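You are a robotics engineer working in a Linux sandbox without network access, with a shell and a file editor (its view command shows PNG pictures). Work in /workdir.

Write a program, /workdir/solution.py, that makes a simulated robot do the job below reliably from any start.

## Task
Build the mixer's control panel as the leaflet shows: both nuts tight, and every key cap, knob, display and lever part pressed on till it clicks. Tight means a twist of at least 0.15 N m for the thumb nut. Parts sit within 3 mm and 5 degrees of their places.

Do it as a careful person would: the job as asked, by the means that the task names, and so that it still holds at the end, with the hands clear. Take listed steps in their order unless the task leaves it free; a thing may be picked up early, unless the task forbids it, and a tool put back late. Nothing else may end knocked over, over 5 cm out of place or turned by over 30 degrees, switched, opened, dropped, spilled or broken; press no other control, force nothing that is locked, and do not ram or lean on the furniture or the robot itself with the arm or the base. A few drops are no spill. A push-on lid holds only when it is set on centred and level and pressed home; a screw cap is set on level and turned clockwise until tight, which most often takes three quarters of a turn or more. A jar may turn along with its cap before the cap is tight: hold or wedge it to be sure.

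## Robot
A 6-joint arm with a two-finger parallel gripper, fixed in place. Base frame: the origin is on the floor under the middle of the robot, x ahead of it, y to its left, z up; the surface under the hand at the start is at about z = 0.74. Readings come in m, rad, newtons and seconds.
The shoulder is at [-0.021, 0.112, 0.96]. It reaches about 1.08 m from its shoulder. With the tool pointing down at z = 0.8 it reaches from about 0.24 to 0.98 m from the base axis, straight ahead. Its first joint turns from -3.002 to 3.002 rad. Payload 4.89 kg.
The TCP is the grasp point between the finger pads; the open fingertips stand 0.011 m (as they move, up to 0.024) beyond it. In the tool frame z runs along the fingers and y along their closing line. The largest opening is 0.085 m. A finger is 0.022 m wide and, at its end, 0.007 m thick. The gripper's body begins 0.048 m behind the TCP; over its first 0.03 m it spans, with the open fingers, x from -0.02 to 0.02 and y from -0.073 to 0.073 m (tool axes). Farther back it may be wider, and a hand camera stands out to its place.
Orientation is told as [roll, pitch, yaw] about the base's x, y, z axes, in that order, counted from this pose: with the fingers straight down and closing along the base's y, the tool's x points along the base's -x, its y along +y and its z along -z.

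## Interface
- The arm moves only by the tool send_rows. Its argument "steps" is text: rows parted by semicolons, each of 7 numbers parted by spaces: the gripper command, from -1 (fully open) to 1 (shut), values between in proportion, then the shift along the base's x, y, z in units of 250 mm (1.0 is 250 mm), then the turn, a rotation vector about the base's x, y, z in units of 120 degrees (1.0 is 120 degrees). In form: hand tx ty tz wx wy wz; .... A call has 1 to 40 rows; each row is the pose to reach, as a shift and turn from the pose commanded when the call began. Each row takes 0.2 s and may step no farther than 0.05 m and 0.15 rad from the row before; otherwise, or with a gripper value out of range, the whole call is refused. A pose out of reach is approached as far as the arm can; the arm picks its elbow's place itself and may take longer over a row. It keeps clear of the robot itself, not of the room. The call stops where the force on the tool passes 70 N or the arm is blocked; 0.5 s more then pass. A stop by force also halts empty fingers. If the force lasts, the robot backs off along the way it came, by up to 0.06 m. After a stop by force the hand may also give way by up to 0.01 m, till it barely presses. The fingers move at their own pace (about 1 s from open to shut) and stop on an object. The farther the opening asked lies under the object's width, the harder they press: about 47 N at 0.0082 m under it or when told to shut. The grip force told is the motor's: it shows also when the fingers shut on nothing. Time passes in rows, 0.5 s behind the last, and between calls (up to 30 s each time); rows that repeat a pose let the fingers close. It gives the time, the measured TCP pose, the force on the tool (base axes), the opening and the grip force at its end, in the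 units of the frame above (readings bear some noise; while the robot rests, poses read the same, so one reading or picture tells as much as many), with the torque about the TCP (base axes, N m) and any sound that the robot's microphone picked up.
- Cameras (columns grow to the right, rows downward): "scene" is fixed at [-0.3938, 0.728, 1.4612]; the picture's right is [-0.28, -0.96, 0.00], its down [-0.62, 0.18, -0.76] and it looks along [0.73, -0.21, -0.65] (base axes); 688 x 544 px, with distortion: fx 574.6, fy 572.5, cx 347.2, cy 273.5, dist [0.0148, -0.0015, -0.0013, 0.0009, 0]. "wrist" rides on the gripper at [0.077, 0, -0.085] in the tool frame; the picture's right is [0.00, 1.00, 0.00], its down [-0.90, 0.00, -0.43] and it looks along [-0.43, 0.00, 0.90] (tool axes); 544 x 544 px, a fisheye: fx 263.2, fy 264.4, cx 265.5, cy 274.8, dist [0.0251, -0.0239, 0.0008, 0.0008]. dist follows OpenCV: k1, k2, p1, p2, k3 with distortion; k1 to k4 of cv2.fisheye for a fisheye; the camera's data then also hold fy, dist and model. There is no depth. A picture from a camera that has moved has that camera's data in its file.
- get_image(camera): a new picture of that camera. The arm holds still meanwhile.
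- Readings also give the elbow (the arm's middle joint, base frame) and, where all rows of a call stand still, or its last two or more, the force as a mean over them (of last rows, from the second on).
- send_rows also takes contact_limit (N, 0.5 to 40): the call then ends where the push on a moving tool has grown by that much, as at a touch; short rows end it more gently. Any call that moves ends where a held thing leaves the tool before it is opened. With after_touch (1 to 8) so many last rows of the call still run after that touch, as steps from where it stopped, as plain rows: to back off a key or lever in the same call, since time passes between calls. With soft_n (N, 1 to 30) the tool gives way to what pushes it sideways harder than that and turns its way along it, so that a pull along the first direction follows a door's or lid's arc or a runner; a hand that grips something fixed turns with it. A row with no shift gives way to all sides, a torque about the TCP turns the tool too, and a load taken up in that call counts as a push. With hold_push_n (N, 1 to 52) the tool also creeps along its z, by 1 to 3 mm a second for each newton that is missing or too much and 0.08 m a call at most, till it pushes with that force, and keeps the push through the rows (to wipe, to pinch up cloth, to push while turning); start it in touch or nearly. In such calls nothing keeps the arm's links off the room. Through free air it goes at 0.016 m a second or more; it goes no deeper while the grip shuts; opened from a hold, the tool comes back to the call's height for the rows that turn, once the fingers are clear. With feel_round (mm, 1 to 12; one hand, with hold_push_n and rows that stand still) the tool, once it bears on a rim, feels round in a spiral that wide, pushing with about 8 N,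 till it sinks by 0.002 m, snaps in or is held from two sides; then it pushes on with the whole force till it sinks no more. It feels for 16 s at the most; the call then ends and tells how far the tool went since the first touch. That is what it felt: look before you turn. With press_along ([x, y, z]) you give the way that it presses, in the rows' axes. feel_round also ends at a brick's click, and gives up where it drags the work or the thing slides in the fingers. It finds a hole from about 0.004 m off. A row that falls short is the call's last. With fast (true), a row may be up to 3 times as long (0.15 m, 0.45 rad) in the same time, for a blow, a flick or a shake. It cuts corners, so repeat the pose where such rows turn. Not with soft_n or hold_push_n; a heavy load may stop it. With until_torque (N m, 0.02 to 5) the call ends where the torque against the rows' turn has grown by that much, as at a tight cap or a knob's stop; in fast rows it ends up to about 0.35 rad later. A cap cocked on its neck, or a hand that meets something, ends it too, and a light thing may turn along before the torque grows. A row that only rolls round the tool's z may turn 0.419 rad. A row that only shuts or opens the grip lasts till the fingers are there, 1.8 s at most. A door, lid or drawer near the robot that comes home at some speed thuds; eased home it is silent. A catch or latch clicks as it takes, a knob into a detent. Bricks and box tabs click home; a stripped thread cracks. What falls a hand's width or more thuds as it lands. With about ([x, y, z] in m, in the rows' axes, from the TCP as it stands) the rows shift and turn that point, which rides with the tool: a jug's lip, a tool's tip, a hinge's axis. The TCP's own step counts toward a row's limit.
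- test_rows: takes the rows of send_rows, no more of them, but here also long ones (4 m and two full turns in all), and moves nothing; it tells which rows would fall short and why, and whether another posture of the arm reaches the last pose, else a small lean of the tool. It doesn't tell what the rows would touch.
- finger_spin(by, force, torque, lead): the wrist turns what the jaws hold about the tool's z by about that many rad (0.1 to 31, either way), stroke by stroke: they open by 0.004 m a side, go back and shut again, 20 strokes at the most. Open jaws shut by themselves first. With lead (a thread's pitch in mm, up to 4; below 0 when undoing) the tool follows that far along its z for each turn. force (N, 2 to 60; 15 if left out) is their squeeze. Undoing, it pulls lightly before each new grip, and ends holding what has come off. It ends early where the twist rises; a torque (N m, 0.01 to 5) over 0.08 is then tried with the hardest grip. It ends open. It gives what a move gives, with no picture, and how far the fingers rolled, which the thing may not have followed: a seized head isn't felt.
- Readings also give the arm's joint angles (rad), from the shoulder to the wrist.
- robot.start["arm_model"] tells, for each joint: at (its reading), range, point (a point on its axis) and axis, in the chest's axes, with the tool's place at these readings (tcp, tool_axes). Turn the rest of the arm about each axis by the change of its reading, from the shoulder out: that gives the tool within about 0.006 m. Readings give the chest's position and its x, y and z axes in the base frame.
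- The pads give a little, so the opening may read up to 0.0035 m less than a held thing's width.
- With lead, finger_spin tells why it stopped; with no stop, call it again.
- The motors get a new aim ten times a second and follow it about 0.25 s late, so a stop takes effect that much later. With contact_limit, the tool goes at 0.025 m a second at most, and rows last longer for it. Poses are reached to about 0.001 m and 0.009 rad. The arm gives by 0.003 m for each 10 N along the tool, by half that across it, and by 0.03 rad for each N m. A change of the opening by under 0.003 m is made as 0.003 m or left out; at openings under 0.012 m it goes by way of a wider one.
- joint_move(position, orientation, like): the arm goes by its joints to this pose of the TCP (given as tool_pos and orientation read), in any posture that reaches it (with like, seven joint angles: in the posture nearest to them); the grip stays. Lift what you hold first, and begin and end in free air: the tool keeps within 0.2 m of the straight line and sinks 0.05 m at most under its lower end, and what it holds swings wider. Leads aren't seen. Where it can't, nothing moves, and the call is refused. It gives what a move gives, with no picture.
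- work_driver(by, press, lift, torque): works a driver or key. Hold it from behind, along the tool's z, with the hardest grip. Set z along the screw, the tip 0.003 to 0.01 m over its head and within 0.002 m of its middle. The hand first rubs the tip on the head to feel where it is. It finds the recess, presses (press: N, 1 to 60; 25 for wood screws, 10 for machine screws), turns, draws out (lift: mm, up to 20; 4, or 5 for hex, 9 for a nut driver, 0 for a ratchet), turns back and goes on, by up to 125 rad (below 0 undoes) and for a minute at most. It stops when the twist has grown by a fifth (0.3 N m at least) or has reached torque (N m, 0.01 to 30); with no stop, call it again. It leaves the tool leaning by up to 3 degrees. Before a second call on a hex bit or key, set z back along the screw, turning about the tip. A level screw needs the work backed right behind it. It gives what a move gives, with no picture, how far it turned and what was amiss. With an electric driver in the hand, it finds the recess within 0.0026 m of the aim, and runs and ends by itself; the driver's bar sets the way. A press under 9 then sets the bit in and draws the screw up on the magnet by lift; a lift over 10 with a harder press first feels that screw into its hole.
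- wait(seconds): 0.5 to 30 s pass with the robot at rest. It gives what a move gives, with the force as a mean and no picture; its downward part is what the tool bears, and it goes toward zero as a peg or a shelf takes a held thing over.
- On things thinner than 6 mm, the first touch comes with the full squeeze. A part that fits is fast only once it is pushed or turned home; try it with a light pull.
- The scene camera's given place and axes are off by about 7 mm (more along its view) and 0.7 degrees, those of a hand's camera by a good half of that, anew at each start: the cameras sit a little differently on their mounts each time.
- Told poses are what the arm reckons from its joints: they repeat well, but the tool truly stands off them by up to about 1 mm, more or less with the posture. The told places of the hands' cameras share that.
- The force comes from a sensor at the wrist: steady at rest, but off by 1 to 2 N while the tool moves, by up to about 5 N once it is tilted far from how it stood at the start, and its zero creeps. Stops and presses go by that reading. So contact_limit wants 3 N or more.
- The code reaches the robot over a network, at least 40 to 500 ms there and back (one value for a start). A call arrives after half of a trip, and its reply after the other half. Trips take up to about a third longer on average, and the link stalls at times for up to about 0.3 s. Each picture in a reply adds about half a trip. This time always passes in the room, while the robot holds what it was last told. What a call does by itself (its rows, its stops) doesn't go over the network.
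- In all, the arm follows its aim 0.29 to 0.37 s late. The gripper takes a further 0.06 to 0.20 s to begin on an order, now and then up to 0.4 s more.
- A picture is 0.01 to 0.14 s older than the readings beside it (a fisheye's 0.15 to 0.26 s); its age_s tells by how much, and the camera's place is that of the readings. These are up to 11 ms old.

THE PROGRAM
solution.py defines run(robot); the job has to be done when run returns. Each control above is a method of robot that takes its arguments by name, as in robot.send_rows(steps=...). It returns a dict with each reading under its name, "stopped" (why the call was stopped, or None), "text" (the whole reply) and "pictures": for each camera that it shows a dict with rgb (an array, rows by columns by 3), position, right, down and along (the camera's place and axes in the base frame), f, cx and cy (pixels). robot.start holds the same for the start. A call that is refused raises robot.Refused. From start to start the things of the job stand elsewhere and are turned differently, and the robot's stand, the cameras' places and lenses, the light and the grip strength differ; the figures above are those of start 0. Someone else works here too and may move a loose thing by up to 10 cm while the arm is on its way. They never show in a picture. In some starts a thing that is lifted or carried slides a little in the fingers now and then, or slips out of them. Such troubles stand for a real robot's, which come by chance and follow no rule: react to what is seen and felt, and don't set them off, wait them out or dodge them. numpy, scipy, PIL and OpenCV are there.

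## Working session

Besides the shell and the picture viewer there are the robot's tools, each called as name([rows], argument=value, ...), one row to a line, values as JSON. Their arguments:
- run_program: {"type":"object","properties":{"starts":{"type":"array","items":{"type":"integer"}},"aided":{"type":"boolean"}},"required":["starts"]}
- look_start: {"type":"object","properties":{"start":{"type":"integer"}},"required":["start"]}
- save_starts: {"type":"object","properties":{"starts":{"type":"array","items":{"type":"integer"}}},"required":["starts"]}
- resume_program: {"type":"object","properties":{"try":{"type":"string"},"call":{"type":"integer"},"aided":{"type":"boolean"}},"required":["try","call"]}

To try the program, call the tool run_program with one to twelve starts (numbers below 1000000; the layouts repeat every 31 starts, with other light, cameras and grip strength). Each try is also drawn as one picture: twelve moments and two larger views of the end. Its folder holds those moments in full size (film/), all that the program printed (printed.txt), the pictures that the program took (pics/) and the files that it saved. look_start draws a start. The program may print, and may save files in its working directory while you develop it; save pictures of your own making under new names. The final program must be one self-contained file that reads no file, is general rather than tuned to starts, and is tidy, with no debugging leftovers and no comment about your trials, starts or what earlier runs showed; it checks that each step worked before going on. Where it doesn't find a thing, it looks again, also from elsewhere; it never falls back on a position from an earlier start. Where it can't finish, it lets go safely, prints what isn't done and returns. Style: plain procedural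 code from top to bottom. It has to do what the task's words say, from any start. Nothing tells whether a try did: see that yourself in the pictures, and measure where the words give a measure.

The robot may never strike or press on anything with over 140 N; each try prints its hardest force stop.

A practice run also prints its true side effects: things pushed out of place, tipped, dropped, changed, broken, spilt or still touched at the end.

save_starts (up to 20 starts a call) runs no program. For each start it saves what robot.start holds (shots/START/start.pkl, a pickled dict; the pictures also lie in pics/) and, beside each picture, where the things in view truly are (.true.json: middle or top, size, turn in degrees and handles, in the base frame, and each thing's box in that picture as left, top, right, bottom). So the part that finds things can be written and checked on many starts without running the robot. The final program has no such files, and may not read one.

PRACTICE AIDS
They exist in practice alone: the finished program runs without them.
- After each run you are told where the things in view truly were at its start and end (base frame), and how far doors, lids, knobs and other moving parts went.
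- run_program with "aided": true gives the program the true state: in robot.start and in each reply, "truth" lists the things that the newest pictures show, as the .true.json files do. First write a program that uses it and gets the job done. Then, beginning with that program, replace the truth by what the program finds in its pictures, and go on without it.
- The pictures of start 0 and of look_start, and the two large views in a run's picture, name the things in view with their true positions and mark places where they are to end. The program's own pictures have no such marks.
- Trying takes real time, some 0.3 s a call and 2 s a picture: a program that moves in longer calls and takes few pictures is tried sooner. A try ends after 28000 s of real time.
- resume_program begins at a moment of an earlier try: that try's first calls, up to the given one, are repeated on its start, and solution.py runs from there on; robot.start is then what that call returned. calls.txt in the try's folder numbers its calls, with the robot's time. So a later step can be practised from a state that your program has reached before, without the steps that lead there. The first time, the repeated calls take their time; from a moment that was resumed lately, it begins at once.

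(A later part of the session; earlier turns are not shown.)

```bash
cd /workdir; cat src/a_core.py src/b_cam.py
```

```text
"""Builds the mixer's control panel in the leaflet's order.

Lengths are in mm and angles in degrees. A pose of the hand is (x, y, z, yaw, lean, side): lean tips
the fingers forward about their closing line, side tips them along it. A place of a thing is
(x, y, z, yaw, pitch, roll) in the same form, taken at the middle of its foot.
"""
from functools import cache
from itertools import pairwise, product
from types import SimpleNamespace

import cv2
import numpy as np
from scipy.optimize import least_squares
from scipy.spatial.transform import Rotation

job = SimpleNamespace()  # what is known about the robot and the bench while the program runs


# ------------------------------------------------------------------ geometry

DOWN = np.diag([-1.0, 1.0, -1.0])


def turn(vector):
    return Rotation.from_rotvec(np.radians(vector)).as_matrix()


def wrap(angle, period=360.0):
    return (angle + period / 2) % period - period / 2


def at(x=0.0, y=0.0, z=0.0, yaw=0.0, pitch=0.0, roll=0.0):
    return np.array([x, y, z, yaw, pitch, roll], float)


def frame(place):
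    return turn([0, 0, place[3]]) @ turn([place[5], -place[4], 0])


def place_of(point, axes):
    _, _, z, w = Rotation.from_matrix(axes).as_quat()
    yaw = wrap(2 * np.degrees(np.arctan2(z, w)))
    tip = Rotation.from_matrix(turn([0, 0, -yaw]) @ axes).as_rotvec(degrees=True)
    return np.array([*point, yaw, -tip[1], tip[0]])


def to_base(place, points):
    return np.asarray(points, float) @ frame(place).T + place[:3]


def to_local(place, points):
    return (np.asarray(points, float) - place[:3]) @ frame(place)


def compose(outer, inner):
    return place_of(to_base(outer, inner[:3]), frame(outer) @ frame(inner))


def inverse(place):
    return place_of(to_local(place, np.zeros(3)), frame(place).T)


def raised(pose, height):
    return pose + at(z=height)


def apart(a, b):
    return np.hypot(a[0] - b[0], a[1] - b[1])


# ------------------------------------------------------------------ the kit


def solid(x, y, low, high, length, width=None, edges=None, shade=0):
    """An upright box, or a cylinder where no width is given.

    edges names those to look for in a picture: the "outline", the "top", "all" that show, the "far"
    edges of the top, the near edges of a "hole", or the rim of a dark "mouth". shade is 1 where it is
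    brighter than its surroundings and -1 where it is darker.
    """
    if width is None:
        angles = np.arange(24) * np.pi / 12
        ring = np.c_[np.cos(angles), np.sin(angles)] * length / 2
    else:
        ring = np.array([[1, 1], [-1, 1], [-1, -1], [1, -1]]) * [length / 2, width / 2]
    corners = np.array([[x + a, y + b, z] for z in (low, high) for a, b in ring])
    return SimpleNamespace(corners=corners, edges=edges, shade=shade)


def moved(solids, place):
    return [SimpleNamespace(**{**vars(s), "corners": to_base(place, s.corners)}) for s in solids]


def corners_of(solids, place):
    return [to_base(place, s.corners) for s in solids]


def extent(solids):
    corners = np.vstack([s.corners for s in solids])
    return corners.min(0), corners.max(0)


CAP_COLOURS = ("red", "green", "blue", "white", "yellow")
KEYS = [("red", x, -8) for x in (-95, -67, -39, -11)] + [("green", x, -52) for x in (-95, -67, -39, -11)]
KEYS += [("blue", 41, -8), ("white", 26, -52), ("yellow", 56, -52)]
STUDS, SHAFTS, HEADER, LEVER = [(-108, 58), (108, 58)], [(32, 46), (66, 46)], (-30, 46), (96, -31)
RIM = 33.0

# The leaflet's steps after the face plate: the part, its seat on the chassis, and the top of what takes it.
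STEPS = [("nut", at(x, y, 36), 48) for x, y in STUDS]
STEPS += [(colour, at(x, y, 37), 42.8) for colour, x, y in KEYS]
STEPS += [("knob", at(x, y, 36.6), 46.5) for x, y in SHAFTS]
STEPS += [("display", at(*HEADER, 36), 44), ("stem", at(*LEVER, 38), 49), ("grip", at(*LEVER, 83), 90)]

POSTS = {(x, y): [solid(x, y, 27, 37.6, 15, 15, "outline", -1), solid(x, y, 37.6, 42.8, 9.2, 9.2, "top", 1)]
         for _, x, y in KEYS}
POSTS |= {p: [solid(*p, 27, 34, 12, None, "top", 1), solid(*p, 34, 48, 5.2, None, "outline")] for p in STUDS}
POSTS |= {p: [solid(*p, 27, 36, 10.3, None, "top", 1), solid(*p, 36, 46.5, 4.8, None, "outline")] for p in SHAFTS}
POSTS[HEADER] = [solid(*HEADER, 27, 37.5, 52, 16, "outline", -1), solid(*HEADER, 37.5, 44, 38, 6, "top", 1)]
POSTS[LEVER] = [solid(*LEVER, 27, 38, 20, 26, "top"), solid(*LEVER, 38, 49, 8, 8, "top")]

CUTOUTS = {(x, y): solid(x, y, 0, 3, 18, 18, "hole") for _, x, y in KEYS}
CUTOUTS |= {p: solid(*p, 0, 3, 7.4, None, "hole") for p in STUDS}
CUTOUTS |= {p: solid(*p, 0, 3, 15, None, "hole") for p in SHAFTS}
CUTOUTS |= {HEADER: solid(*HEADER, 0, 3, 55, 19, "hole"), LEVER: solid(*LEVER, 0, 3, 23, 29, "hole")}
HANDLES = [solid(x, -15, 22, 31, 9, 79) for x in (-130, 130)]
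HANDLES += [solid(x, y, 3, 22, 11) for x in (-130, 130) for y in (-50, 20)]


def socket(length, width=None):
    """The dark mouth in a part's foot."""
    return solid(0, 0, 0, -0.1, length, width, "mouth", -1)


# Each part's x runs along the finger pads and its y along their closing line.
SHAPES = {colour: [solid(0, 0, 0, 14.3, 19, 19, "outline"), socket(9.5, 9.5)] for colour in CAP_COLOURS}
SHAPES |= {
    "nut": [solid(0, 0, 4, 16.2, 21.8, None, "all"), solid(0, 0, 0, 4, 13.4, None, "all"), socket(6.5),
            solid(0, 0, 16.1, 16.2, 6.5, None, "mouth", -1)],
    "knob": [solid(0, 0, 0, 17.8, 19.2, None, "outline", -1), solid(0, 0, 18, 18.3, 15.2, None, "top", 1), socket(6)],
    "display": [solid(0, 0, 0, 14.7, 71.4, 31.4, "outline", -1), solid(0, 0, 14.7, 15, 63.3, 23.2, "top", 1),
                socket(39, 7)],
    "grip": [solid(0, 0, 0, 19.6, 19.4, 19.4, "outline", -1), socket(8.5, 8.5),
             *moved([solid(0, 0, -28.7, 28.7, 18.6, None, "outline", -1)], at(z=9.8, pitch=90))],
    "stem": [solid(0, 0, 0, 20, 17.6, 17.6, "all"), solid(0, 0, 20, 45, 11.6, 11.6, "all"),
             solid(0, 0, 45, 52, 8, 8, "all"), socket(8.5, 8.5)],
    "plate": [solid(0, 0, 0, 3, 280, 160, "far"), *CUTOUTS.values(), *HANDLES],
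    "chassis": [solid(0, 0, 0, 27, 280, 160), solid(0, 0, RIM - 0.2, RIM, 280, 160, "far", -1),
                *(s for post in POSTS.values() for s in post)],
    "leaflet": moved([solid(0, 158, -0.2, 0, 420, 300, "top"), solid(126, 53, -0.2, 0, 120, 68, "top", -1),
                      solid(0, 146, -0.2, 0, 402, 87, "top")], at(roll=60)),
    "bench": [solid(0, 0, -0.2, 0, 1200, 700, "top", 1)],
}
PERIODS = dict.fromkeys((*CAP_COLOURS, "stem"), 90) | {"nut": 15, "knob": 15, "display": 180, "grip": 180}


@cache
def resting(kind, lie):
    """A part's place, from the middle of its footprint: upright (0), on its side (1) or on its head (2).

    Each quarter turn is about y, so a long part that isn't upright lies along y.
    """
    place = compose(at(pitch=-90 * lie), at(yaw=90 * (lie > 0 and PERIODS[kind] == 180)))
    low, high = extent(moved(SHAPES[kind], place))
    return place - at(*(low + high)[:2] / 2, low[2])


def shape_of(thing):
    return moved(SHAPES[thing.kind], resting(thing.kind, thing.lie))


def size_of(thing):
    return np.ptp(extent(shape_of(thing)), axis=0)


def period_of(thing):
    """The turn after which a part on the table looks the same."""
    return 360 if thing.lie % 2 else PERIODS[thing.kind]


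# ------------------------------------------------------------------ readings and plain moves


def note(reply):
    job.reply = reply
    axes = Rotation.from_euler("xyz", reply["orientation"]).as_matrix()
    job.pose = place_of(1000 * np.array(reply["tool_pos"]), axes)
    job.width = 1000 * reply["grip_width"]
    job.sounds += " " + str(reply.get("heard") or "")
    return reply


def bearing(point):
    return np.degrees(np.arctan2(point[1] - job.shoulder[1], point[0] - job.shoulder[0]))


def unwound(pose):
    """The same pose with its yaw counted the way the wrist can turn."""
    pose = np.array(pose, float)
    ahead = bearing(pose) - 10
    pose[3] = ahead + wrap(pose[3] - ahead)
    return pose


def between(waypoints, step=45.0):
    """Poses along a way, turning about the middle of what the hand holds."""
    pivot, poses = job.held.place[:3] if job.held else np.zeros(3), []
    for a, b in pairwise(waypoints):
        a, b = (np.r_[to_base(pose, pivot), unwound(pose)[3:]] for pose in (a, b))
        swing = np.linalg.norm(b[3:] - a[3:])
        count = max((np.linalg.norm(b[:3] - a[:3]) + np.radians(swing) * np.linalg.norm(pivot)) / step, swing / 8, 0.001)
        poses += [np.r_[to_base(p, -pivot), p[3:]] for p in np.linspace(a, b, int(np.ceil(count)) + 1)[1:]]
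    return poses


def send(poses, **options):
    grip = np.clip(1 - 2 * job.opening / 85, -1, 1)
    rows = []
    for pose in poses:
        swing = Rotation.from_matrix(frame(pose) @ frame(job.pose).T).as_rotvec(degrees=True)
        rows.append(" ".join("%.6f" % v for v in (grip, *(pose[:3] - job.pose[:3]) / 250, *swing / 120)))
    return note(job.robot.send_rows(steps="; ".join(rows), **options))


def move(*waypoints, step=45.0, rest=1, **options):
    """Goes through the waypoints; tells whether it got there without a stop."""
    poses = between([job.pose, *waypoints], step)
    poses += poses[-1:] * rest
    while poses:
        near = np.linalg.norm(np.array(poses)[:, 3:] - poses[0][3:], axis=1) < 150
        count = min(40, len(poses) if near.all() else np.argmin(near))
        if send(poses[:count], **options)["stopped"]:
            return False
        poses = poses[count:]
    return np.linalg.norm(job.pose[:3] - waypoints[-1][:3]) < 15


def go(*waypoints, **options):
    if not move(*waypoints, **options):
        raise RuntimeError("a move fell short: %s" % (job.reply["stopped"] or "out of reach"))


def settle(pose, within=0.3):
    """Trims the hand onto a pose in free air."""
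    for _ in range(4):
        if np.abs(job.pose[:2] - pose[:2]).max() < within and np.abs(wrap(job.pose[3:] - pose[3:])).max() < within:
            break
        go(pose)


def set_opening(opening):
    job.opening = opening
    send([job.pose] * 3)


# ------------------------------------------------------------------ the wrist camera

CAMERA_AT = np.array([77.0, 0.0, -85.0])
CAMERA_AXES = turn([0, -25.4, 0]) @ turn([0, 0, 90])


def reach_of_tips(opening):
    """How far the fingertips stand beyond the TCP."""
    return np.interp(opening, [0, 10, 20, 30, 45, 60, 85], [23.7, 24.2, 24.1, 23.5, 21.5, 18.9, 11])


def hand_solids(opening):
    """The gripper's outline in the tool's axes, drawn a little too large."""
    gap, tip = opening / 2 - 1.5, reach_of_tips(opening) + 2
    solids = [solid(0, 0, -100, -45, 46, 130).corners]
    for side in (1, -1):
        finger = (gap, tip), (gap + 11, tip), (gap, tip - 42), (gap + 18, tip - 42)
        link = (gap - 4, tip - 40), (gap + 18, tip - 40), (0, -55), (64, -55), (gap / 2 + 45, -40)
        solids.append(np.array([[x, side * y, z] for x in (-13, 13) for y, z in finger]))
        solids.append(np.array([[x, side * y, z] for x in (-20, 20) for y, z in link]))
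    return solids


def to_pixels(lens, rays):
    across = np.hypot(rays[..., 0], rays[..., 1]) + 1e-9
    angle = np.arctan2(across, rays[..., 2])
    scale = angle * np.polyval([*lens[:3:-1], 1], angle**2) / across
    return rays[..., :2] * scale[..., None] * lens[:2] + lens[2:4]


def clear_pixels(lens, shape, opening):
    """Where a picture shows the room rather than the gripper or the lens's dark rim."""
    mask = np.zeros(shape, np.uint8)
    cv2.circle(mask, (int(lens[2]), int(lens[3])), int(lens[0]), 1, -1)
    mask[:4] = mask[-4:] = mask[:, :4] = mask[:, -4:] = 0
    for corners in hand_solids(opening):
        points = np.linspace(corners[:, None], corners[None], 6).reshape(-1, 3)
        outline = cv2.convexHull(to_pixels(lens, (points - CAMERA_AT) @ CAMERA_AXES).astype(np.int32))
        cv2.fillConvexPoly(mask, outline, 0)
    return mask


def shoot():
    picture = job.robot.get_image(camera="wrist")["pictures"]["wrist"]
    lens = np.array([picture["f"], picture["fy"], picture["cx"], picture["cy"], *picture["dist"]])
    told = np.stack([picture["right"], picture["down"], picture["along"]], 1) @ CAMERA_AXES.T
    axes = Rotation.from_matrix([told, frame(job.pose) @ DOWN]).mean().as_matrix()
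    image = picture["rgb"].astype(np.float32)
    return SimpleNamespace(image=image, lens=lens, axes=axes, pose=job.pose.copy(),
                           clear=clear_pixels(lens, image.shape[:2], job.width))


def camera(view, mount=None):
    """The camera's axes and position, corrected for how it sits on its mount."""
    mount = job.mount if mount is None else mount
    return view.axes @ turn(mount[3:]) @ CAMERA_AXES, view.pose[:3] + view.axes @ (CAMERA_AT + mount[:3])


def project(view, points, mount=None):
    axes, eye = camera(view, mount)
    return to_pixels(view.lens, (points - eye) @ axes)


def lookup(image, pixels, method=cv2.INTER_LINEAR):
    pixels = pixels.astype(np.float32)
    return cv2.remap(image, pixels[..., 0], pixels[..., 1], method)


def level_grid(centre, half, step, height):
    ticks = np.arange(-round(half / step), round(half / step) + 1) * step
    x, y = np.meshgrid(centre[0] + ticks, centre[1] + ticks)
    return np.dstack([x, y, np.full_like(x, height)])


def flatten(view, grid):
    """The picture laid onto a grid of points, and how finely it shows each of them (0 where hidden)."""
    pixels = project(view, grid)
    rays = camera(view)[1] - grid
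    fineness = lookup(view.clear, pixels, cv2.INTER_NEAREST) * view.lens[0] * np.abs(rays[..., 2]) / (rays**2).sum(-1)
    return lookup(view.image, pixels, cv2.INTER_CUBIC), fineness.astype(np.float32)
```

```bash
cd /workdir; cat src/c_fit.py src/d_spot.py
```

```text
# ------------------------------------------------------------------ matching shapes to pictures


def along_edges(corners, pairs):
    """Points along some edges of a solid, with the direction of the edge at each."""
    points, ways = [np.empty((0, 3))], [np.empty((0, 3))]
    for a, b in pairs:
        length = np.linalg.norm(corners[b] - corners[a])
        count, spare = int(np.clip(length / 2.5, 1, 40)), 1 / length if length > 5 else 0
        shares = spare + (np.arange(count) + 0.5) / count * (1 - 2 * spare)
        points.append(corners[a] + np.outer(shares, corners[b] - corners[a]))
        ways.append(np.tile((corners[b] - corners[a]) / length, (count, 1)))
    return np.vstack(points), np.vstack(ways)


def chosen_edges(s, eye):
    """The edges of a solid that are looked for from this eye, as pairs of corners."""
    count = len(s.corners) // 2
    ring, axis = np.arange(count), s.corners[count] - s.corners[0]
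    after = np.roll(ring, -1)
    sides = 1 * ((np.cross(s.corners[after] - s.corners[ring], axis) * (eye - s.corners[ring])).sum(1) > 0)
    foot, head = axis @ (eye - s.corners[0]) < 0, axis @ (eye - s.corners[count]) > 0
    pairs = np.vstack([np.c_[ring, after], np.c_[after, after + count], np.c_[ring, after] + count])
    faces = np.r_[sides + foot, (sides + sides[after]) % (3 if count == 4 else 2), sides + head]
    top = head & (pairs[:, 0] >= count)
    choice = {"outline": faces == 1, "all": faces > 0, "top": top, "mouth": top,
              "far": top & (faces == 1), "hole": top & (faces == 2)}
    return pairs[choice[s.edges]]


def behind(eye, points, corners):
    """Which points the box round these corners hides from the eye."""
    rays = points - eye + 1e-9
    first, last = (corners.min(0) + 0.4 - eye) / rays, (corners.max(0) - 0.4 - eye) / rays
    enter, leave = np.minimum(first, last).max(1), np.maximum(first, last).min(1)
    return (enter < leave) & (enter < 1) & (leave > 0) & (np.ptp(corners, axis=0).min() > 0.8)


def visible_edges(view, solids, place):
    """Points on a shape's edges that this picture shows: in the shape's axes, as pixels, and their normals."""
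    eye = to_local(place, camera(view)[1])
    rows = [np.empty((0, 11))]
    for index, s in enumerate(solids):
        if s.edges:
            points, ways = along_edges(s.corners, chosen_edges(s, eye))
            middle = s.corners[0 if s.edges in ("outline", "all") else len(s.corners) // 2:].mean(0)
            rows.append(np.c_[points, ways, (middle - points) / 20, np.tile([s.shade, index], (len(points), 1))])
    rows = np.vstack(rows)
    for index, s in enumerate(solids):
        if s.edges != "hole":
            rows = rows[(rows[:, 10] == index) | ~behind(eye, rows[:, :3], s.corners)]
    pixels, ahead, inside = (project(view, to_base(place, rows[:, :3] + shift))
                             for shift in (0, rows[:, 3:6] / 10, rows[:, 6:9]))
    normals = (ahead - pixels) @ [[0, 1], [-1, 0]]
    normals /= np.linalg.norm(normals, axis=1, keepdims=True) + 1e-12
    normals *= np.sign(((pixels - inside) * normals).sum(1, keepdims=True))
    column, row = np.clip(pixels, 0, np.array(view.clear.shape[::-1]) - 1).astype(int).T
    seen = view.clear[row, column] > 0
    return rows[seen, :3], pixels[seen], normals[seen], rows[seen, 9]


def nearest_edges(view, pixels, normals, shades, reach):
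    """How far along each normal the picture has an edge of the right sense, and how strong it is."""
    if not len(pixels):
        return np.zeros(0), np.zeros(0)
    steps = np.arange(-reach - 1, reach + 1.1, 0.5)
    line, across = pixels[:, None] + steps[:, None] * normals[:, None], (normals @ [[0, 1], [-1, 0]])[:, None]
    profile = np.mean([lookup(view.image, line + k * across, cv2.INTER_CUBIC) for k in (-1, 0, 1)], axis=0)
    profile = 255 * (np.maximum(profile, 0) / 255) ** 1.4
    slope = profile[:, 2:] - profile[:, :-2]
    strength = np.linalg.norm(slope, axis=2) * (slope.sum(2) * shades[:, None] <= 0)
    before, here, after = strength[:, :-2], strength[:, 1:-1], strength[:, 2:]
    peaks = here * (here >= before) * (here > after)
    best = np.arange(len(pixels)), (peaks * np.exp(-((steps[2:-2] / reach) ** 2))).argmax(1)
    finer = (before - after)[best] / np.minimum((before - 2 * here + after)[best], -1e-6) / 4
    return steps[2:-2][best[1]] + np.clip(finer, -0.5, 0.5), peaks[best]


def support(views, solids, place):
    """The share of a shape's visible edge points that lie on edges in the pictures; 0 where too few show."""
    hits = []
    for view in views:
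        offsets, strengths = nearest_edges(view, *visible_edges(view, solids, place)[1:], 2.5)
        hits += list((np.abs(offsets) < 1.2) & (strengths > 5))
    return np.sum(hits) / max(len(hits), 10)


def evidence(views, mouth, place):
    """How clearly a mouth shows dark in the face round it: from -1 (absent) over 0 (unseen) to 1."""
    foot, rim = np.split(to_base(place, mouth.corners), 2)
    middle, normal = rim.mean(0), (rim - foot)[0] / np.linalg.norm((rim - foot)[0])
    rim = np.linspace(rim, np.roll(rim, 1, 0), 6, endpoint=False).reshape(-1, 3) - middle
    rings = np.stack([0.35 * rim, 0.6 * rim, 0.8 * rim, rim + 2.3 * rim / np.linalg.norm(rim, axis=1, keepdims=True)])
    terms, depths = np.dstack([rings, np.ones(rings.shape[:2])]), []
    for view in views:
        ray, pixels = camera(view)[1] - middle, project(view, middle + rings)
        if normal @ ray > 0.2 * np.linalg.norm(ray) and lookup(view.clear, pixels, cv2.INTER_NEAREST).all():
            light = np.log(lookup(cv2.GaussianBlur(view.image, (0, 0), 0.5), pixels).mean(2) + 8)
            darkness = terms @ np.linalg.lstsq(terms[-1], light[-1], rcond=1e-6)[0] - light
            depths.append(np.percentile(darkness[:-1], 85) - np.percentile(darkness[-1], 85))
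    return np.clip((max(depths) - 0.26) / 0.15, -1, 1) if depths else 0


def fit(views, solids, place, spread, reaches=(4, 2.5, 2), mount_spread=at()):
    """Moves a shape, and the camera on its mount, within about the given spreads till the edges match."""
    spread = np.r_[spread, mount_spread]
    free, mount = np.diag(spread)[spread > 0], job.mount
    values, start = np.zeros(len(free)), place

    def misses(trial):
        change = trial @ free
        there = compose(start, change[:6])
        errors = [((project(view, to_base(there, points), mount + change[6:]) - pixels) * normals).sum(1) * weights
                  for view, points, pixels, normals, weights in matches]
        errors = np.concatenate(errors)
        return np.r_[np.sign(errors) * reach / 5 * np.sqrt(np.log1p((5 * errors / reach) ** 2)), trial / 2]

    for reach in reaches:
        matches = []
        for view in views:
            points, pixels, normals, shades = visible_edges(view, solids, place)
            offsets, strengths = nearest_edges(view, pixels, normals, shades, reach)
            weights = np.minimum(strengths / 25, 1) * (strengths > 4)
            matches.append((view, points, pixels + offsets[:, None] * normals, normals, weights))
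        values = least_squares(misses, values, max_nfev=12).x
        place, job.mount = compose(start, (values @ free)[:6]), mount + (values @ free)[6:]
    return place


def edge_field(image):
    """The direction of the edge at each pixel, as a doubled angle; about 1 long at a clear edge."""
    dx, dy = cv2.Sobel(image, -1, 1, 0) / 8, cv2.Sobel(image, -1, 0, 1) / 8
    field = np.dstack([(dx * dx - dy * dy).mean(2), (2 * dx * dy).mean(2)])
    return field / (np.linalg.norm(field, axis=2, keepdims=True) + 16)


def doubled(normals):
    return np.stack([normals[..., 0] ** 2 - normals[..., 1] ** 2, 2 * normals[..., 0] * normals[..., 1]], -1)


def scan(views, solids, places, span, step=1.0):
    """The best match among these places, each also shifted up to span along its own x and y."""
    shifts = np.array(list(product(*(np.arange(-round(s / step), round(s / step) + 1) * step for s in span))))
    fields = [cv2.GaussianBlur(edge_field(view.image), (0, 0), 0.8) * view.clear[..., None] for view in views]
    best = -np.inf, places[0]
    for place in places:
        total, count = -0.001 * np.linalg.norm(shifts, axis=1), 10
        for view, field in zip(views, fields):
            points, pixels, normals, _ = visible_edges(view, solids, place)
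            if len(points):
                slopes = [project(view, to_base(place, points + unit)) - pixels for unit in np.eye(3)[:2]]
                found = lookup(field, pixels[:, None] + np.einsum("sk,knp->nsp", shifts, slopes))
                total, count = total + np.einsum("nsp,np->s", found, doubled(normals)), count + len(points)
        if total.max() / count > best[0]:
            best = total.max() / count, compose(place, at(*shifts[total.argmax()]))
    return best[1]


def sweep(views, solids, centre, span, yaws, step=3.0):
    """Searches widely for a large flat shape by its level top edges; gives the best place for each yaw."""
    tops = [s.corners[len(s.corners) // 2:] for s in solids if s.edges]
    edges = np.vstack([np.hstack(along_edges(top, pairwise([*range(len(top)), 0]))) for top in tops])
    edges = edges[np.abs(edges[:, 5]) < 0.01]
    levels = np.round(edges[:, 2])
    radius = int(max(np.hypot(*s.corners[:, :2].T).max() for s in solids) / step) + 2
    margin = round(span / step)
    scores = np.zeros((len(yaws), 2 * margin + 1, 2 * margin + 1), np.float32)
    for height in set(levels):
        rows, grid = edges[levels == height], level_grid(centre, (margin + radius) * step, step, centre[2] + height)
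        field, weight = 0, 0.05
        for view in views:
            image, fineness = flatten(view, grid)
            fineness = cv2.erode(fineness, np.ones((3, 3)))[..., None] ** 2
            field, weight = field + edge_field(image) * fineness, weight + fineness
        field = cv2.GaussianBlur(field / weight, (0, 0), 0.7)
        for score, yaw in zip(scores, yaws):
            points, normals = rows[:, :3] @ frame(at(yaw=yaw)).T, rows[:, 3:] @ frame(at(yaw=yaw + 90)).T
            stencil = np.zeros((2 * radius + 1, 2 * radius + 1, 2), np.float32)
            np.add.at(stencil, tuple(np.round(points[:, 1::-1] / step + radius).astype(int).T), doubled(normals))
            score += cv2.matchTemplate(field, stencil, cv2.TM_CCORR)
    spots = [np.unravel_index(score.argmax(), score.shape) for score in scores]
    places = [centre + at((x - margin) * step, (y - margin) * step, 0, yaw) for (y, x), yaw in zip(spots, yaws)]
    return [places[i] for i in np.argsort(-scores.max((1, 2)))]


# ------------------------------------------------------------------ finding the small parts

TABLE_COLOUR = np.array([220, 195, 150], np.float32)
HUES = {"red": (0, 14, 0.4), "yellow": (52, 14, 0.5), "green": (115, 40, 0.25), "blue": (205, 35, 0.25)}
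EASEL = [[x, y, z] for x in (-210, 210) for y, z in ((0, 0), (154, 267), (175, 0))]


def tint(image):
    return np.log((image[..., ::2] + 8) / (image[..., 1:2] + 8))


def masked(view, bodies=()):
    """The same view without what the hand holds, and without the solids of these corners."""
    if job.held:
        bodies = [*bodies, *corners_of(SHAPES[job.held.kind], compose(view.pose, job.held.place))]
    mask, (axes, eye) = np.zeros_like(view.clear), camera(view)
    for corners in bodies:
        if len(corners) <= 8:
            corners = np.linspace(corners[:, None], corners[None], 9).reshape(-1, 3)
        rays = (corners - eye) @ axes
        rays = rays[rays[:, 2] > 0]
        if len(rays):
            cv2.fillConvexPoly(mask, cv2.convexHull(to_pixels(view.lens, rays).astype(np.int32)), 1)
    return SimpleNamespace(**{**vars(view), "clear": view.clear & (1 - cv2.dilate(mask, np.ones((5, 5))))})


def large_things():
    bodies = [to_base(job.leaflet, EASEL), *corners_of(panel_solids(), job.panel)]
    return bodies if job.plate is None else bodies + corners_of(SHAPES["plate"], job.plate)


def inside_bench(points):
    """How far points lie inside the edge of the table."""
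    return (extent(SHAPES["bench"])[1] - np.abs(to_local(job.bench, points)))[..., :2].min(-1)


def disc(size):
    return cv2.getStructuringElement(cv2.MORPH_ELLIPSE, (int(size) | 1,) * 2)


def inside_by(mask, step):
    """How far each pixel lies inside a mask."""
    return cv2.distanceTransform(mask.astype(np.uint8), cv2.DIST_L2, 5) * step


def against_table(image, seen, step):
    """The picture as it would be with the table in its usual colour, and where the table shows."""
    if seen.sum() * step**2 < 2000:
        return image, seen & False
    light = image.mean(2)
    usual = np.median(image[seen & (light >= 0.7 * np.percentile(light[seen], 90))], axis=0)
    coarse = cv2.resize(np.where(seen[..., None], image, usual), None, fx=step / 4, fy=step / 4, interpolation=cv2.INTER_AREA)
    ground = cv2.resize(cv2.medianBlur(coarse.astype(np.uint8), 19), image.shape[1::-1]).astype(np.float32) + 1
    like = (np.linalg.norm(tint(ground) - tint(usual), axis=2) < 0.2) & (ground.mean(2) > 0.62 * usual.mean())
    return image / ground * TABLE_COLOUR, seen & like


def unlike_table(even, table):
    """Where a picture differs from bare table by its colour, its darkness or sharp edges."""
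    level, weight = np.log(even + 25), np.float32(table)[..., None].repeat(3, 2) + 1e-4
    fine, coarse = (cv2.GaussianBlur(level * weight, (0, 0), blur) / cv2.GaussianBlur(weight, (0, 0), blur) for blur in (1, 2))
    odd = np.linalg.norm(tint(cv2.GaussianBlur(even, (0, 0), 0.8)) - tint(TABLE_COLOUR), axis=2) > 0.12
    odd |= (even.mean(2) < 95) | (np.abs(fine - coarse).max(2) > 0.035)
    return cv2.morphologyEx(np.uint8(odd & table), cv2.MORPH_CLOSE, disc(5))


def colour_masks(even):
    hue, saturation, light = cv2.cvtColor(even, cv2.COLOR_RGB2HSV).transpose(2, 0, 1)
    return {name: (np.abs(wrap(hue - middle)) < half) & (saturation > least) & (light > 70)
            for name, (middle, half, least) in HUES.items()}


def name_blob(even, inside, length, width, step):
    """Tells which part a patch of the picture is, by its size and colours."""
    hue, saturation, light = cv2.cvtColor(even, cv2.COLOR_RGB2HSV).transpose(2, 0, 1)
    share, colour = max((mask[inside].mean(), name) for name, mask in colour_masks(even).items())
    if share > (0.12 if length < 45 else 0.5):
        return colour
    if length > 45:
        glass = np.mean(((hue > 140) & (hue < 230) & (saturation > 0.1) & (light > 100))[inside])
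        dark = np.mean(light[inside] < 110)
        return "display" if glass > 0.15 or (length > 77 and width > 38 and dark > 0.25) else "grip" if dark > 0.25 else "stem"
    pit = cv2.morphologyEx(even.mean(2), cv2.MORPH_BLACKHAT, disc(11 / step))
    core = inside_by(inside, step)
    pale = np.mean((saturation < 0.22)[core > 0.4 * core.max()])
    if pale < 0.25 and np.percentile(light[inside], 10) < 150:
        return "knob"
    return "nut" if pit[core > 0.6 * core.max()].max() > 45 else "white"


def hulls(mask):
    return [cv2.convexHull(o) for o in cv2.findContours(mask, cv2.RETR_EXTERNAL, cv2.CHAIN_APPROX_NONE)[0]]


def filled(outlines, like):
    return cv2.drawContours(np.zeros_like(like), outlines, -1, 1, -1)


def blobs(odd, even, step):
    """The outlines of the patches that stand out; a coloured cap is parted from what it touches."""
    joined = odd & filled([o for o in hulls(odd) if max(cv2.minAreaRect(o)[1]) * step > 38], odd)
    caps = [o for mask in colour_masks(even).values() for o in hulls(cv2.morphologyEx(joined & mask, cv2.MORPH_CLOSE, disc(3)))
            if cv2.contourArea(o) * step**2 > 170 and max(cv2.minAreaRect(o)[1]) * step < 50]
    return caps + hulls(odd & (1 - cv2.dilate(filled(caps, odd), disc(5 + 5 / step))))


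def spot(view):
    """The small parts that a picture shows on the table, and a test for points where it shows bare table."""
    eye = camera(view)[1]
    height = eye[2] - job.table
    step = np.clip(height / 280, 0.8, 1.4)
    grid = level_grid(eye, 1.25 * height, step, job.table + 10)
    image, fineness = flatten(masked(view, large_things()), grid)
    on_bench = inside_bench(eye + (grid - eye) * height / (height - 10)) > 1.5 + height / 120
    even, table = against_table(np.clip(image, 0, 255), on_bench & (fineness > 0), step)
    odd, things = unlike_table(even, table), []
    for outline in blobs(odd, even, step):
        middle, sides, angle = cv2.minAreaRect(outline)
        width, length = np.sort(sides) * step
        if not (12 < width < 52 and 16 < length < 95):
            continue
        x, y, w, h = cv2.boundingRect(outline)
        patch = np.s_[max(y - 6, 0):y + h + 6, max(x - 6, 0):x + w + 6]
        inside = filled([outline], odd)[patch]
        free = np.mean(table[patch][cv2.dilate(inside, np.ones((7, 7))) > inside])
        if free > 0.55 and odd[patch][inside > 0].mean() > 0.5:
            place = at(*(grid[0, 0, :2] + np.array(middle) * step), job.table, angle + 90 * (sides[0] < sides[1]))
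            kind = name_blob(even[patch], inside > 0, length, width, step)
            things.append(SimpleNamespace(kind=kind, place=place, fineness=free**3 * fineness[patch][inside > 0].mean()))
            odd[patch] |= inside
    bare = inside_by(table & (odd == 0), step)
    return things, lambda points: lookup(bare, (np.atleast_2d(points)[None, :, :2] - grid[0, 0, :2]) / step)[0]


def panel_solids():
    """The panel as far as it is built."""
    if not job.plate_on:
        return SHAPES["chassis"]
    taken = {tuple(seat[:2]) for _, seat in job.fitted}
    solids = [solid(0, 0, 0, RIM + 3, 280, 160, "far"), *moved(HANDLES, at(z=RIM))]
    solids += [s for where, post in POSTS.items() if where not in taken for s in post if s.corners[-1, 2] > 37.9]
    return solids + [s for kind, seat in job.fitted for s in moved(SHAPES[kind], seat)]
```

```bash
cd /workdir; cat src/e_plan.py src/f_look.py
```

```text
# ------------------------------------------------------------------ where the arm can go

CARRYING_STEP = 22


def wrist_joints(pose):
    """Points along the wrist at this pose of the hand; None where the arm can't take the pose."""
    axes = frame(pose) @ DOWN
    last = pose[:3] - 242 * axes[:, 2]
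    aside = frame(at(yaw=bearing(last) - np.degrees(np.arcsin(134 / max(apart(last, job.shoulder), 134)))))[:, 1]
    link = np.cross(axes[:, 2], aside)
    link /= np.linalg.norm(link)
    roll = np.degrees(np.arctan2(np.cross(-link, axes[:, 0]) @ axes[:, 2], -link @ axes[:, 0]))
    joints = np.array([last, *(last - 100 * link - offset * aside for offset in (0, 70, 134, 170))])
    return joints if 260 < np.linalg.norm(joints[3] - job.shoulder) < 808 and abs(roll) < 166 else None


def hand_balls(opening):
    """Balls that fill the hand, as x, y, z and radius in the axes of its pose."""
    gap, tip = opening / 2, reach_of_tips(opening)
    balls = [(0, 0, -70, 30), (83, 0, -99, 30), (-45, 0, -105, 32), *((0, 0, z, 50) for z in (-115, -165, -205))]
    for side in (1, -1):
        balls += [(x, side * (gap + 3.5), tip - z, 4) for x in (-8, 0, 8) for z in (4, 11)]
        balls += [(x, side * (gap + 7), tip - z, 7.5) for x in (-5, 5) for z in (21, 33)]
        balls += [(0, side * (gap + 15), tip - 55, 21), (0, side * (gap / 2 + 32), -50, 21)]
    return np.array(balls) * [-1, 1, -1, 1]


def load_balls():
    """The same for what the hand holds."""
    if not job.held:
        return np.empty((0, 4))
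    ticks = [np.linspace(low, high, int((high - low) / 25) + 2) for low, high in zip(*extent(SHAPES[job.held.kind]))]
    return np.pad(to_base(job.held.place, list(product(*ticks))), ((0, 0), (0, 1)))


def obstacles(ignored=None):
    """Boxes round all that stands on the table: their middles, axes and half sizes."""
    bodies = [(job.panel, [s]) for s in panel_solids()]
    bodies += [(thing.place, shape_of(thing)) for thing in job.loose if thing is not ignored]
    bodies += [(compose(job.leaflet, at(roll=60)), [solid(0, 154, -150, 3, 430, 320)])]
    if job.plate is not None and job.plate is not ignored:
        bodies += [(job.plate, [s]) for s in (SHAPES["plate"][0], *HANDLES)]
    boxes = [(to_base(place, np.mean(extent(s), 0)), frame(place), np.ptp(extent(s), axis=0) / 2) for place, s in bodies]
    return [np.array(column) for column in zip(*boxes)]


def gaps(points, boxes):
    """How far each point is from the nearest box."""
    middles, axes, halves = boxes
    beyond = np.abs(np.einsum("pbi,bij->pbj", points[:, None] - middles, axes)) - halves
    return (np.linalg.norm(np.maximum(beyond, 0), axis=2) + np.minimum(beyond.max(2), 0)).min(1)


def clearance(pose, balls, boxes, floor):
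    """The least gap between the arm and the boxes; far below 0 where the pose is too low or out of reach."""
    joints = wrist_joints(pose)
    if joints is None:
        return -100
    points, radii = np.vstack([to_base(pose, balls[:, :3]), joints]), np.r_[balls[:, 3], np.full(len(joints), 65)]
    return (gaps(points, boxes) - radii).min() if (points[:, 2] - radii).min() > job.table + floor else -100


def pulled_in(pose, distance):
    return pose - at(*distance * frame(at(yaw=bearing(pose)))[:, 0])


def travel(goal):
    """Rises as far as it takes to pass over everything, goes across and comes down to the goal."""
    balls, boxes = np.vstack([hand_balls(max(job.opening, job.width)), load_balls()]), obstacles()
    for rise, pull in sorted(product((0, 15, 30, 50, 80, 130, 200), (0, 100, 220)), key=sum):
        level = min(job.pose[2], goal[2]) + rise
        start, end = (pulled_in(raised(pose, max(level - pose[2], 0)), pull) for pose in (job.pose, goal))
        legs = between([job.pose, start], 15) + between([goal, end], 15) if pull else []
        if all(clearance(pose, balls, boxes, 30) > 8 for pose in [start, *between([start, end], 15)]) \
                and all(clearance(pose, balls, boxes, 20) > 0 for pose in legs):
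            return go(start, end, goal, rest=2, step=CARRYING_STEP if job.held else 45)
    raise RuntimeError("there is no clear way for the arm")


def viewpoint(target, height=170, slew=0, ignored=None, stand_off=50):
    """A pose from which the camera has a close and open view of a point, if there is one."""
    balls, boxes = np.vstack([hand_balls(job.opening), load_balls()]), obstacles(ignored)
    choices = product((height, height + 50, height + 120), np.add(stand_off, (0, 50, 100, 160, 230)), (0, 15, 30), range(-120, 121, 30))
    for up, back, lean, swing in sorted(choices, key=lambda c: c[0] + 2 * c[1] + c[2] + abs(c[3]) / 2):
        pose = at(yaw=bearing(target) + slew + swing, pitch=lean)
        eye = target[:3] + frame(at(yaw=pose[3])) @ [-back, 0, up]
        pose[:3] = eye - frame(pose) @ DOWN @ CAMERA_AT
        sight = np.linspace(target[:3] + [0, 0, 12], eye, 25)[2:]
        if np.degrees(np.arctan2(back, up)) < lean + 24 and clearance(pose, balls, boxes, 30) > 10 \
                and gaps(sight, boxes).min() > 5:
            return pose
    return None


# ------------------------------------------------------------------ choosing grasps


def hand_at(tips, yaw, lean, opening):
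    """The pose that has the middle of the fingertips at a point."""
    return compose(at(*tips, yaw, lean), at(z=reach_of_tips(opening)))


def pinch(yaw, lean, width, floor=3.5, shift=0):
    """The hand's pose, from the middle of a thing's footprint, that takes it low down."""
    dip = 11 * np.sin(np.radians(lean))
    return hand_at(frame(at(yaw=yaw)) @ [dip + shift, 0, floor + abs(dip)], yaw, lean, width)


def best_grasp(thing, choices, boxes, lie):
    """Of (cost, turn of the thing, pose on it, width, spare opening), the one that is best for cost and room."""
    best = None
    for cost, spin, hold, width, spare in sorted(choices, key=lambda choice: choice[0]):
        if best is None or 8 - cost > best.score:
            pose, opening = compose(thing.place + at(yaw=spin), hold), min(width + spare, 85)
            room = clearance(pose, hand_balls(opening), boxes, 1)
            room = min(room, clearance(raised(pose, 50), hand_balls(opening), boxes, 1)) if room > 0.5 else room
            score = min(room, 8) - cost - abs(wrap(pose[3] - bearing(pose))) / 200
            if room > 0.5 and (best is None or score > best.score):
                held = compose(inverse(hold), resting(thing.kind, thing.lie))
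                best = SimpleNamespace(pose=pose, opening=opening, score=score,
                                       held=SimpleNamespace(kind=thing.kind, place=held, width=width, lie=lie))
    return best


def working_grasp(thing, boxes):
    """A grasp that takes the job on: from straight above, or a slant one that gives the part a quarter turn."""
    length, width, _ = size_of(thing)
    holds = [(0, pinch(0, 0, width))]
    if thing.lie:
        holds = []
        for cost, (yaw, lean) in zip((0, 0, 2, 2), ((180, 42), (0, -48), (180, 35), (0, -55))):
            corner = 11 * frame(at(pitch=abs(lean)))[:, 0]
            holds.append((cost, hand_at(corner + [1.5 - length / 2, 0, 3], yaw, lean, width)))
    choices = [(cost + (13 - spare) / 3, spin, hold, width, spare)
               for cost, hold in holds for spare in (13, 7) for spin in range(0, 360, period_of(thing))]
    return best_grasp(thing, choices, boxes, max(thing.lie - 1, 0))


def fetching_grasp(thing, boxes):
    """Any grasp that gets a part out of a far or tight place; a skew part turns as the pads close."""
    period, (low, high) = period_of(thing), extent(shape_of(thing)[:1])
    body, choices = at(*(low + high)[:2] / 2), []
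    for yaw in range(0, period, 90):
        width = size_of(thing)[1 - yaw // 90 % 2]
        if width < 40:
            ways = product(range(0, 360, period), (0, 12, -12, 22, -22, 32, -32, 42, -42, 50, -50),
                           (0, -12, 12, -24, 24) if period > 15 else [0], (0, -5, 5), (13, 7))
            choices += [(abs(lean) / 6 + abs(skew) / 4 + abs(shift) / 2 + (13 - spare) / 3, spin + skew,
                         body + pinch(yaw, lean, width, shift=shift), width, spare + abs(skew) / 3)
                        for spin, lean, skew, shift, spare in ways]
    return best_grasp(thing, choices, boxes, thing.lie)


def rescuing_grasp(kind, points):
    """A grasp from above on a part that lies anyhow on the panel, given points in its middle level."""
    boxes, middle, choices = obstacles(), points.mean(0), []
    for yaw, rise, spare in product(range(-90, 91, 15), (-6, -3, 0, 3), (12, 6)):
        spot = at(*middle, bearing(middle) + yaw)
        across = to_local(spot, points)[:, 1]
        pose = compose(spot, hand_at([0, (across.min() + across.max()) / 2, rise], 0, 0, 20))
        opening = min(np.ptp(across) + spare, 85)
        room = clearance(pose, hand_balls(opening), boxes, 0)
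        choices.append((min(room, 3) - 9 * (room < 0.3) - rise / 2 - np.ptp(across) / 2 + spare / 4, opening, pose, spot))
    _, opening, pose, spot = max(choices, key=lambda choice: choice[0])
    held = SimpleNamespace(kind=kind, lie=0, place=compose(inverse(pose), raised(spot, -10)), width=None)
    return SimpleNamespace(pose=pose, opening=opening, held=held)


def plate_grasp():
    """A grasp on a handle's post that serves both where the plate lies and on the chassis."""
    boxes, best = obstacles(job.plate), None
    for x, y, yaw, lean in product((-130, 130), (15, -45), (-90, 90), (0, -12, 12, -24, 24, -36, 36)):
        hold = compose(at(x, y, 3), pinch(yaw, lean, 10, 4))
        poses = [raised(compose(place, hold), up) for place in (job.plate, raised(job.panel, RIM + 17)) for up in (0, 50)]
        room = min(clearance(pose, hand_balls(30), boxes, 1) for pose in poses)
        score = min(room, 8) - abs(lean) / 4 - abs(y) / 3 - abs(wrap(poses[2][3] - bearing(poses[2]))) / 100
        if room > 1 and (best is None or score > best.score):
            held = SimpleNamespace(kind="plate", place=inverse(hold), width=10)
            best = SimpleNamespace(pose=poses[0], opening=30, held=held, score=score)
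    return best


def resting_place(avoided):
    """The nearest place on bare table where the held part can be set down and taken up well, and the pose for it."""
    boxes, balls, size = obstacles(), hand_balls(job.width + 12), size_of(job.held)[:2].max() / 2
    hold = compose(resting(job.held.kind, job.held.lie), inverse(job.held.place))
    free = job.spots[(job.room > size + 20) & (gaps(job.spots, boxes) > size + 22)]
    for point in sorted(free, key=lambda point: apart(point, job.pose) - min(inside_bench(point), 120)):
        if all(apart(point, other) > 40 for other in avoided):
            for swing in sorted(range(-150, 151, 30), key=abs):
                place = at(*point[:2], job.table, bearing(point) + swing - hold[3])
                thing, pose = SimpleNamespace(kind=job.held.kind, lie=job.held.lie, place=place), compose(place, hold)
                if min(clearance(raised(pose, up), balls, boxes, -4) for up in (0, 50)) > 10 and working_grasp(thing, boxes):
                    return place, pose
    raise RuntimeError("there is no free place on the table")


# ------------------------------------------------------------------ keeping track of things

SURVEY = [(620, 0, 15), (620, 0, 45), (620, 0, 75), (860, 15, 80), (860, 15, 57), (860, 15, 34), (860, 15, 11)]


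def polar(radius, angle, height, lean=0):
    return at(*job.shoulder[:2] + radius * frame(at(yaw=angle))[:2, 0], height, angle, lean)


def forget(thing):
    job.loose = [other for other in job.loose if other is not thing]


def usual_lie(kind):
    return int(kind == "stem")


def covers(thing, place):
    return (np.abs(to_local(thing.place, place[:3])) < size_of(thing) / 2 + 4)[:2].all()


def is_same(known, seen):
    """Whether a part just seen is one that is known already."""
    if seen.fineness > 0.9 and known.fineness > 0.9 and seen.kind != known.kind and {seen.kind, known.kind} & HUES.keys():
        return apart(known.place, seen.place) < 12
    return covers(known, seen.place) or apart(known.place, seen.place) < (20 if known.fineness < np.inf else 15)


def take_stock(view):
    """Brings the list of loose parts and the map of free table up to date with a picture."""
    things, bare = spot(view)
    job.room = np.maximum(job.room, bare(job.spots))
    job.loose = [thing for thing in job.loose if bare(thing.place)[0] < 7]
    for seen in things:
        if apart(seen.place, job.shoulder) > 1170 or not -25 < bearing(seen.place) < 110:
            continue
        known = min(job.loose, key=lambda thing: apart(thing.place, seen.place), default=None)
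        if known is None or not is_same(known, seen):
            known = SimpleNamespace(place=seen.place, fineness=0, votes={}, doubts=0)
            job.loose.append(known)
        if seen.fineness > known.fineness:
            known.place, known.fineness = seen.place, seen.fineness
        weight = seen.fineness**3 * (1 if seen.kind in ("nut", "white") else 3)
        known.votes[seen.kind] = known.votes.get(seen.kind, 0) + weight
        if known.fineness < np.inf:
            known.kind = max(known.votes, key=known.votes.get)
            known.lie = usual_lie(known.kind)


def glance(pose):
    if pose is None:
        raise RuntimeError("a place can't be looked at")
    travel(pose)
    return shoot()


def look(pose):
    view = glance(pose)
    take_stock(view)
    return view


def search(views, solids, turns=np.arange(0, 360, 3.0), slack=(4, 4), mount_spread=at()):
    """Finds a large thing anywhere on the table."""
    flat = [s for s in solids if len(solids) < 4 or np.ptp(s.corners[:, 0]) > 15 or s.shade > 0]
    places = sweep(views, flat, at(480, 640, job.table), 480, turns)
    rival = next(place for place in places if abs(wrap(place[3] - places[0][3])) > 20)
    mount, found = job.mount, []
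    for place in (places[0], rival):
        job.mount = mount
        place = fit(views, solids, scan(views, solids, [place], slack, 2), at(9, 9, 0, 3), (6, 4))
        place = fit(views, solids, place, at(9, 9, 3 * mount_spread.any(), 3), (5, 3, 2), mount_spread)
        found.append((support(views, solids, place), place, job.mount))
    dbg("search", *[np.r_[f[0], f[1][:4]] for f in found])
    share, place, fitted_mount = max(found, key=lambda entry: entry[0])
    job.mount = fitted_mount if share > 0.6 else mount
    return place if share > 0.6 else None


def survey():
    """Looks over the whole table from above and finds all that is on it."""
    for slew in (0, 9, -9):
        views = []
        for radius, lean, angle in SURVEY:
            pose = polar(radius, angle + slew, 1070, lean)
            if job.leaflet is None:
                go(raised(job.pose, 1070 - job.pose[2]), pose, rest=2)
            else:
                travel(pose)
            views.append(shoot())
        rest = [masked(view) for view in views]
        panel = search(rest, panel_solids(), mount_spread=job.mount_doubt)
        if panel is None:
            continue
        job.panel, job.table = panel, panel[2]
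        rest = [masked(view, corners_of(panel_solids()[:1], job.panel)) for view in views]
        if job.leaflet is None:
            job.bench = search(rest, SHAPES["bench"], np.arange(-75, -14, 1.0))
            if job.bench is None:
                continue
            job.leaflet = search(rest, SHAPES["leaflet"], np.arange(-100, 10, 2.0), (60, 4))
        wanted = not job.plate_on and not job.held
        job.plate = search(rest, SHAPES["plate"]) if wanted else None
        if job.leaflet is not None and (job.plate is not None or not wanted):
            for thing in job.loose:
                thing.fineness, thing.doubts, thing.votes = 0, 0, {thing.kind: 0.1}
            for view in views:
                take_stock(view)
            dbg("survey", job.panel, job.mount, *["%s%d,%d" % (t.kind, *t.place[:2]) for t in job.loose])
            return views
    raise LookupError("the chassis, the face plate or the leaflet can't be found")


def calibrate():
    """Learns how the camera sits on the hand from views of the chassis from all sides, near and far."""
    views = survey()
    balls, boxes = hand_balls(job.opening), obstacles()
    for slew, lean, side in ((-120, 0, 0), (-60, -25, 0), (0, 22, 0), (0, 0, -22), (50, 0, 22), (110, 0, 0)):
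        pose = at(*job.panel[:2], job.table + 165, bearing(job.panel) + slew, lean, side)
        pose[:3] -= frame(pose) @ DOWN @ [50, 0, 0] - 165 * np.r_[frame(pose)[:2, 2], 0]
        if clearance(pose, balls, boxes, 30) > 20:
            views.append(look(pose))
    solids = SHAPES["chassis"]
    job.panel = fit(views, solids, job.panel, at(4, 4, 2, 1), (6, 4, 2.5, 1.5), job.mount_doubt)
    dbg("calibrated", len(views), job.panel, job.mount, support(views[7:], solids, job.panel))
    if support(views[7:], solids, job.panel) < 0.8 or abs(job.panel[2] - job.table) > 4:
        raise RuntimeError("the views of the chassis don't agree")
    job.table, job.mount_doubt = job.panel[2], at()


def follow(views, solids, place):
    """Where a large thing stands now; if it has gone from its place, the table is looked over anew."""
    views = [masked(view) for view in views]
    for span, yaws in ((4, [0]), (24, range(-12, 13, 2))):
        now = scan(views, solids, [place + at(yaw=yaw) for yaw in yaws], (span, span), 2)
        now = fit(views, solids, now, at(4, 4, 0, 2))
        dbg("follow", compose(inverse(place), now)[[0, 1, 3]], support(views, solids, now))
        if support(views, solids, now) > 0.65:
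            return now
    survey()
    raise RuntimeError("the chassis or the face plate has been moved")


def readings(views, place, kind, lie, span):
    """The ways in which a part of this kind and lie, near this place, may explain the pictures."""
    part = SimpleNamespace(kind=kind, lie=lie)
    solids, period = shape_of(part), period_of(part)
    yaws = range(0, period, 6 if size_of(part)[:2].max() > 40 else 9) if period > 15 else [0]
    rough = scan(views, solids, [place + at(yaw=yaw) for yaw in yaws], (span, span))
    for yaw in (0, 180)[:1 + lie % 2]:
        place = fit(views, solids, rough + at(yaw=yaw), at(2, 2, 0, 6 * (period > 15)), (3, 2, 1.5))
        mouths = [evidence(views, s, place) for s in solids if s.edges == "mouth" and len(views) > 1] or [0]
        share = support(views, [s for s in solids if s.edges != "mouth"], place)
        yield SimpleNamespace(kind=kind, lie=lie, place=place, share=share, score=share + 0.25 * sum(mouths) / len(mouths)**0.5)


def examine(thing, kind):
    """Looks closely at a loose part to make sure what it is and exactly how it lies.

    Once a part of the wanted kind has fallen, it also looks from four sides and reckons with any lie.
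    """
    pose = viewpoint(thing.place, 175, (0, 70, -70)[thing.doubts], thing)
    thing.doubts += 1
    views = [] if pose is None else [look(pose)]
    if not views or all(other is not thing for other in job.loose):
        return False
    guesses, span = {(thing.kind, thing.lie)}, 7 if size_of(thing)[:2].max() < 40 else 12
    if kind in job.fallen and (thing.kind == kind or not {kind, thing.kind} & HUES.keys()):
        poses = [viewpoint(thing.place, 140, slew, thing, 120) for slew in (-130, -45, 45, 130)]
        views += [glance(pose) for pose in poses if pose is not None]
        rivals = [other for other, _, _ in STEPS[len(job.fitted):] if not {kind, other} & HUES.keys()]
        guesses = {(other, usual_lie(other)) for other in rivals} | {(kind, 0), (kind, 1), (kind, 2 if kind != "stem" else 1)}
        span = 14
    views = [masked(view, large_things()) for view in views]
    found = sorted((r for guess in guesses for r in readings(views, thing.place, *guess, span)), key=lambda r: -r.score)
    dbg("examine", thing.kind, len(views), found[0].place, *["%s%d %.2f %.2f |" % (r.kind, r.lie, r.share, r.score) for r in found[:3]])
    if found[0].share < 0.5:
        thing.fineness = 0
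        return False
    thing.kind, thing.lie, thing.place = found[0].kind, found[0].lie, found[0].place
    thing.fineness, thing.doubts = np.inf, thing.doubts - 1
    job.loose = [other for other in job.loose if other is thing or not covers(thing, other.place)]
    for view in views:
        take_stock(masked(view, corners_of(shape_of(thing), thing.place)))
    return True


def look_round_panel():
    """Looks at the table along the chassis's four walls, which hide what lies close to them."""
    for x, y, yaw in ((-75, -105, 90), (75, -105, 90), (165, 0, 180), (75, 105, 270), (-75, 105, 270), (-165, 0, 0)):
        target = compose(job.panel, at(x, y, 0, yaw))
        pose = viewpoint(target, 190, np.clip(wrap(target[3] - bearing(target)), -130, 130))
        if pose is not None:
            look(pose)


def find(kind):
    """A loose part of this kind, looked at closely; searches anew if none is known."""
    near = job.fallen.get(kind, job.shoulder)
    for search_anew in (survey, look_round_panel, survey, None):
        for _ in range(20):
            wanted = [thing for thing in job.loose if thing.kind == kind and thing.doubts < 3]
            unsure = [thing for thing in job.loose if thing.fineness < np.inf and not thing.doubts and thing.kind not in HUES]
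            if not wanted and not unsure:
                break
            thing = min(wanted or unsure, key=lambda thing: 1000 * thing.doubts + apart(thing.place, near))
            if examine(thing, kind) and thing.kind == kind:
                return thing
        if search_anew:
            search_anew()
    raise LookupError("no %s part can be found" % kind)


# ------------------------------------------------------------------ looking at the panel


def panel_views():
    """Two pictures of the whole panel from above, taken from the same two places each time."""
    yaw = min((-90, 90), key=lambda yaw: abs(wrap(job.panel[3] + yaw - bearing(job.panel) + 10)))
    job.opening, views = 30, []
    for x in sorted((-55, 55), key=lambda x: apart(to_base(job.panel, [x, 0, 0]), job.pose)):
        pose = compose(compose(job.panel, at(x, 0, RIM + 205, yaw)), at(-10, 0, 0) - at(*DOWN @ CAMERA_AT))
        views.append((x, glance(pose)))
    views = [view for _, view in sorted(views, key=lambda entry: entry[0])]
    job.panel = follow(views, panel_solids(), job.panel)
    return views


def newcomer(views):
    """Points in what has come onto the panel since the last step was done, at the height of its middle."""
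    best = np.empty((0, 3))
    for height in range(42, 75, 3):
        grid, differs = level_grid((0, 0), 155, 1, height), True
        for before, now in zip(job.reference.views, views):
            (old, seen), (new, still) = flatten(before, to_base(job.reference.panel, grid)), flatten(now, to_base(job.panel, grid))
            inside = (seen * still > 0) & (np.abs(grid[..., :2]) < [146, 86]).all(2)
            change = np.log(cv2.GaussianBlur(new, (0, 0), 1.2).clip(0) + 25) - np.log(cv2.GaussianBlur(old, (0, 0), 1.2).clip(0) + 25)
            change = np.abs(change - np.median(change[inside], axis=0)).max(2)
            differs &= cv2.morphologyEx(np.uint8(inside & (change > 0.2)), cv2.MORPH_CLOSE, disc(7))
        for outline in hulls(cv2.morphologyEx(differs, cv2.MORPH_OPEN, disc(7))):
            points = grid[filled([outline], differs) & differs > 0]
            best = max(best, points, key=len)
    dbg("newcomer", len(best), best.mean(0) if len(best) else "")
    return to_base(job.panel, best) if len(best) > 130 else None
```

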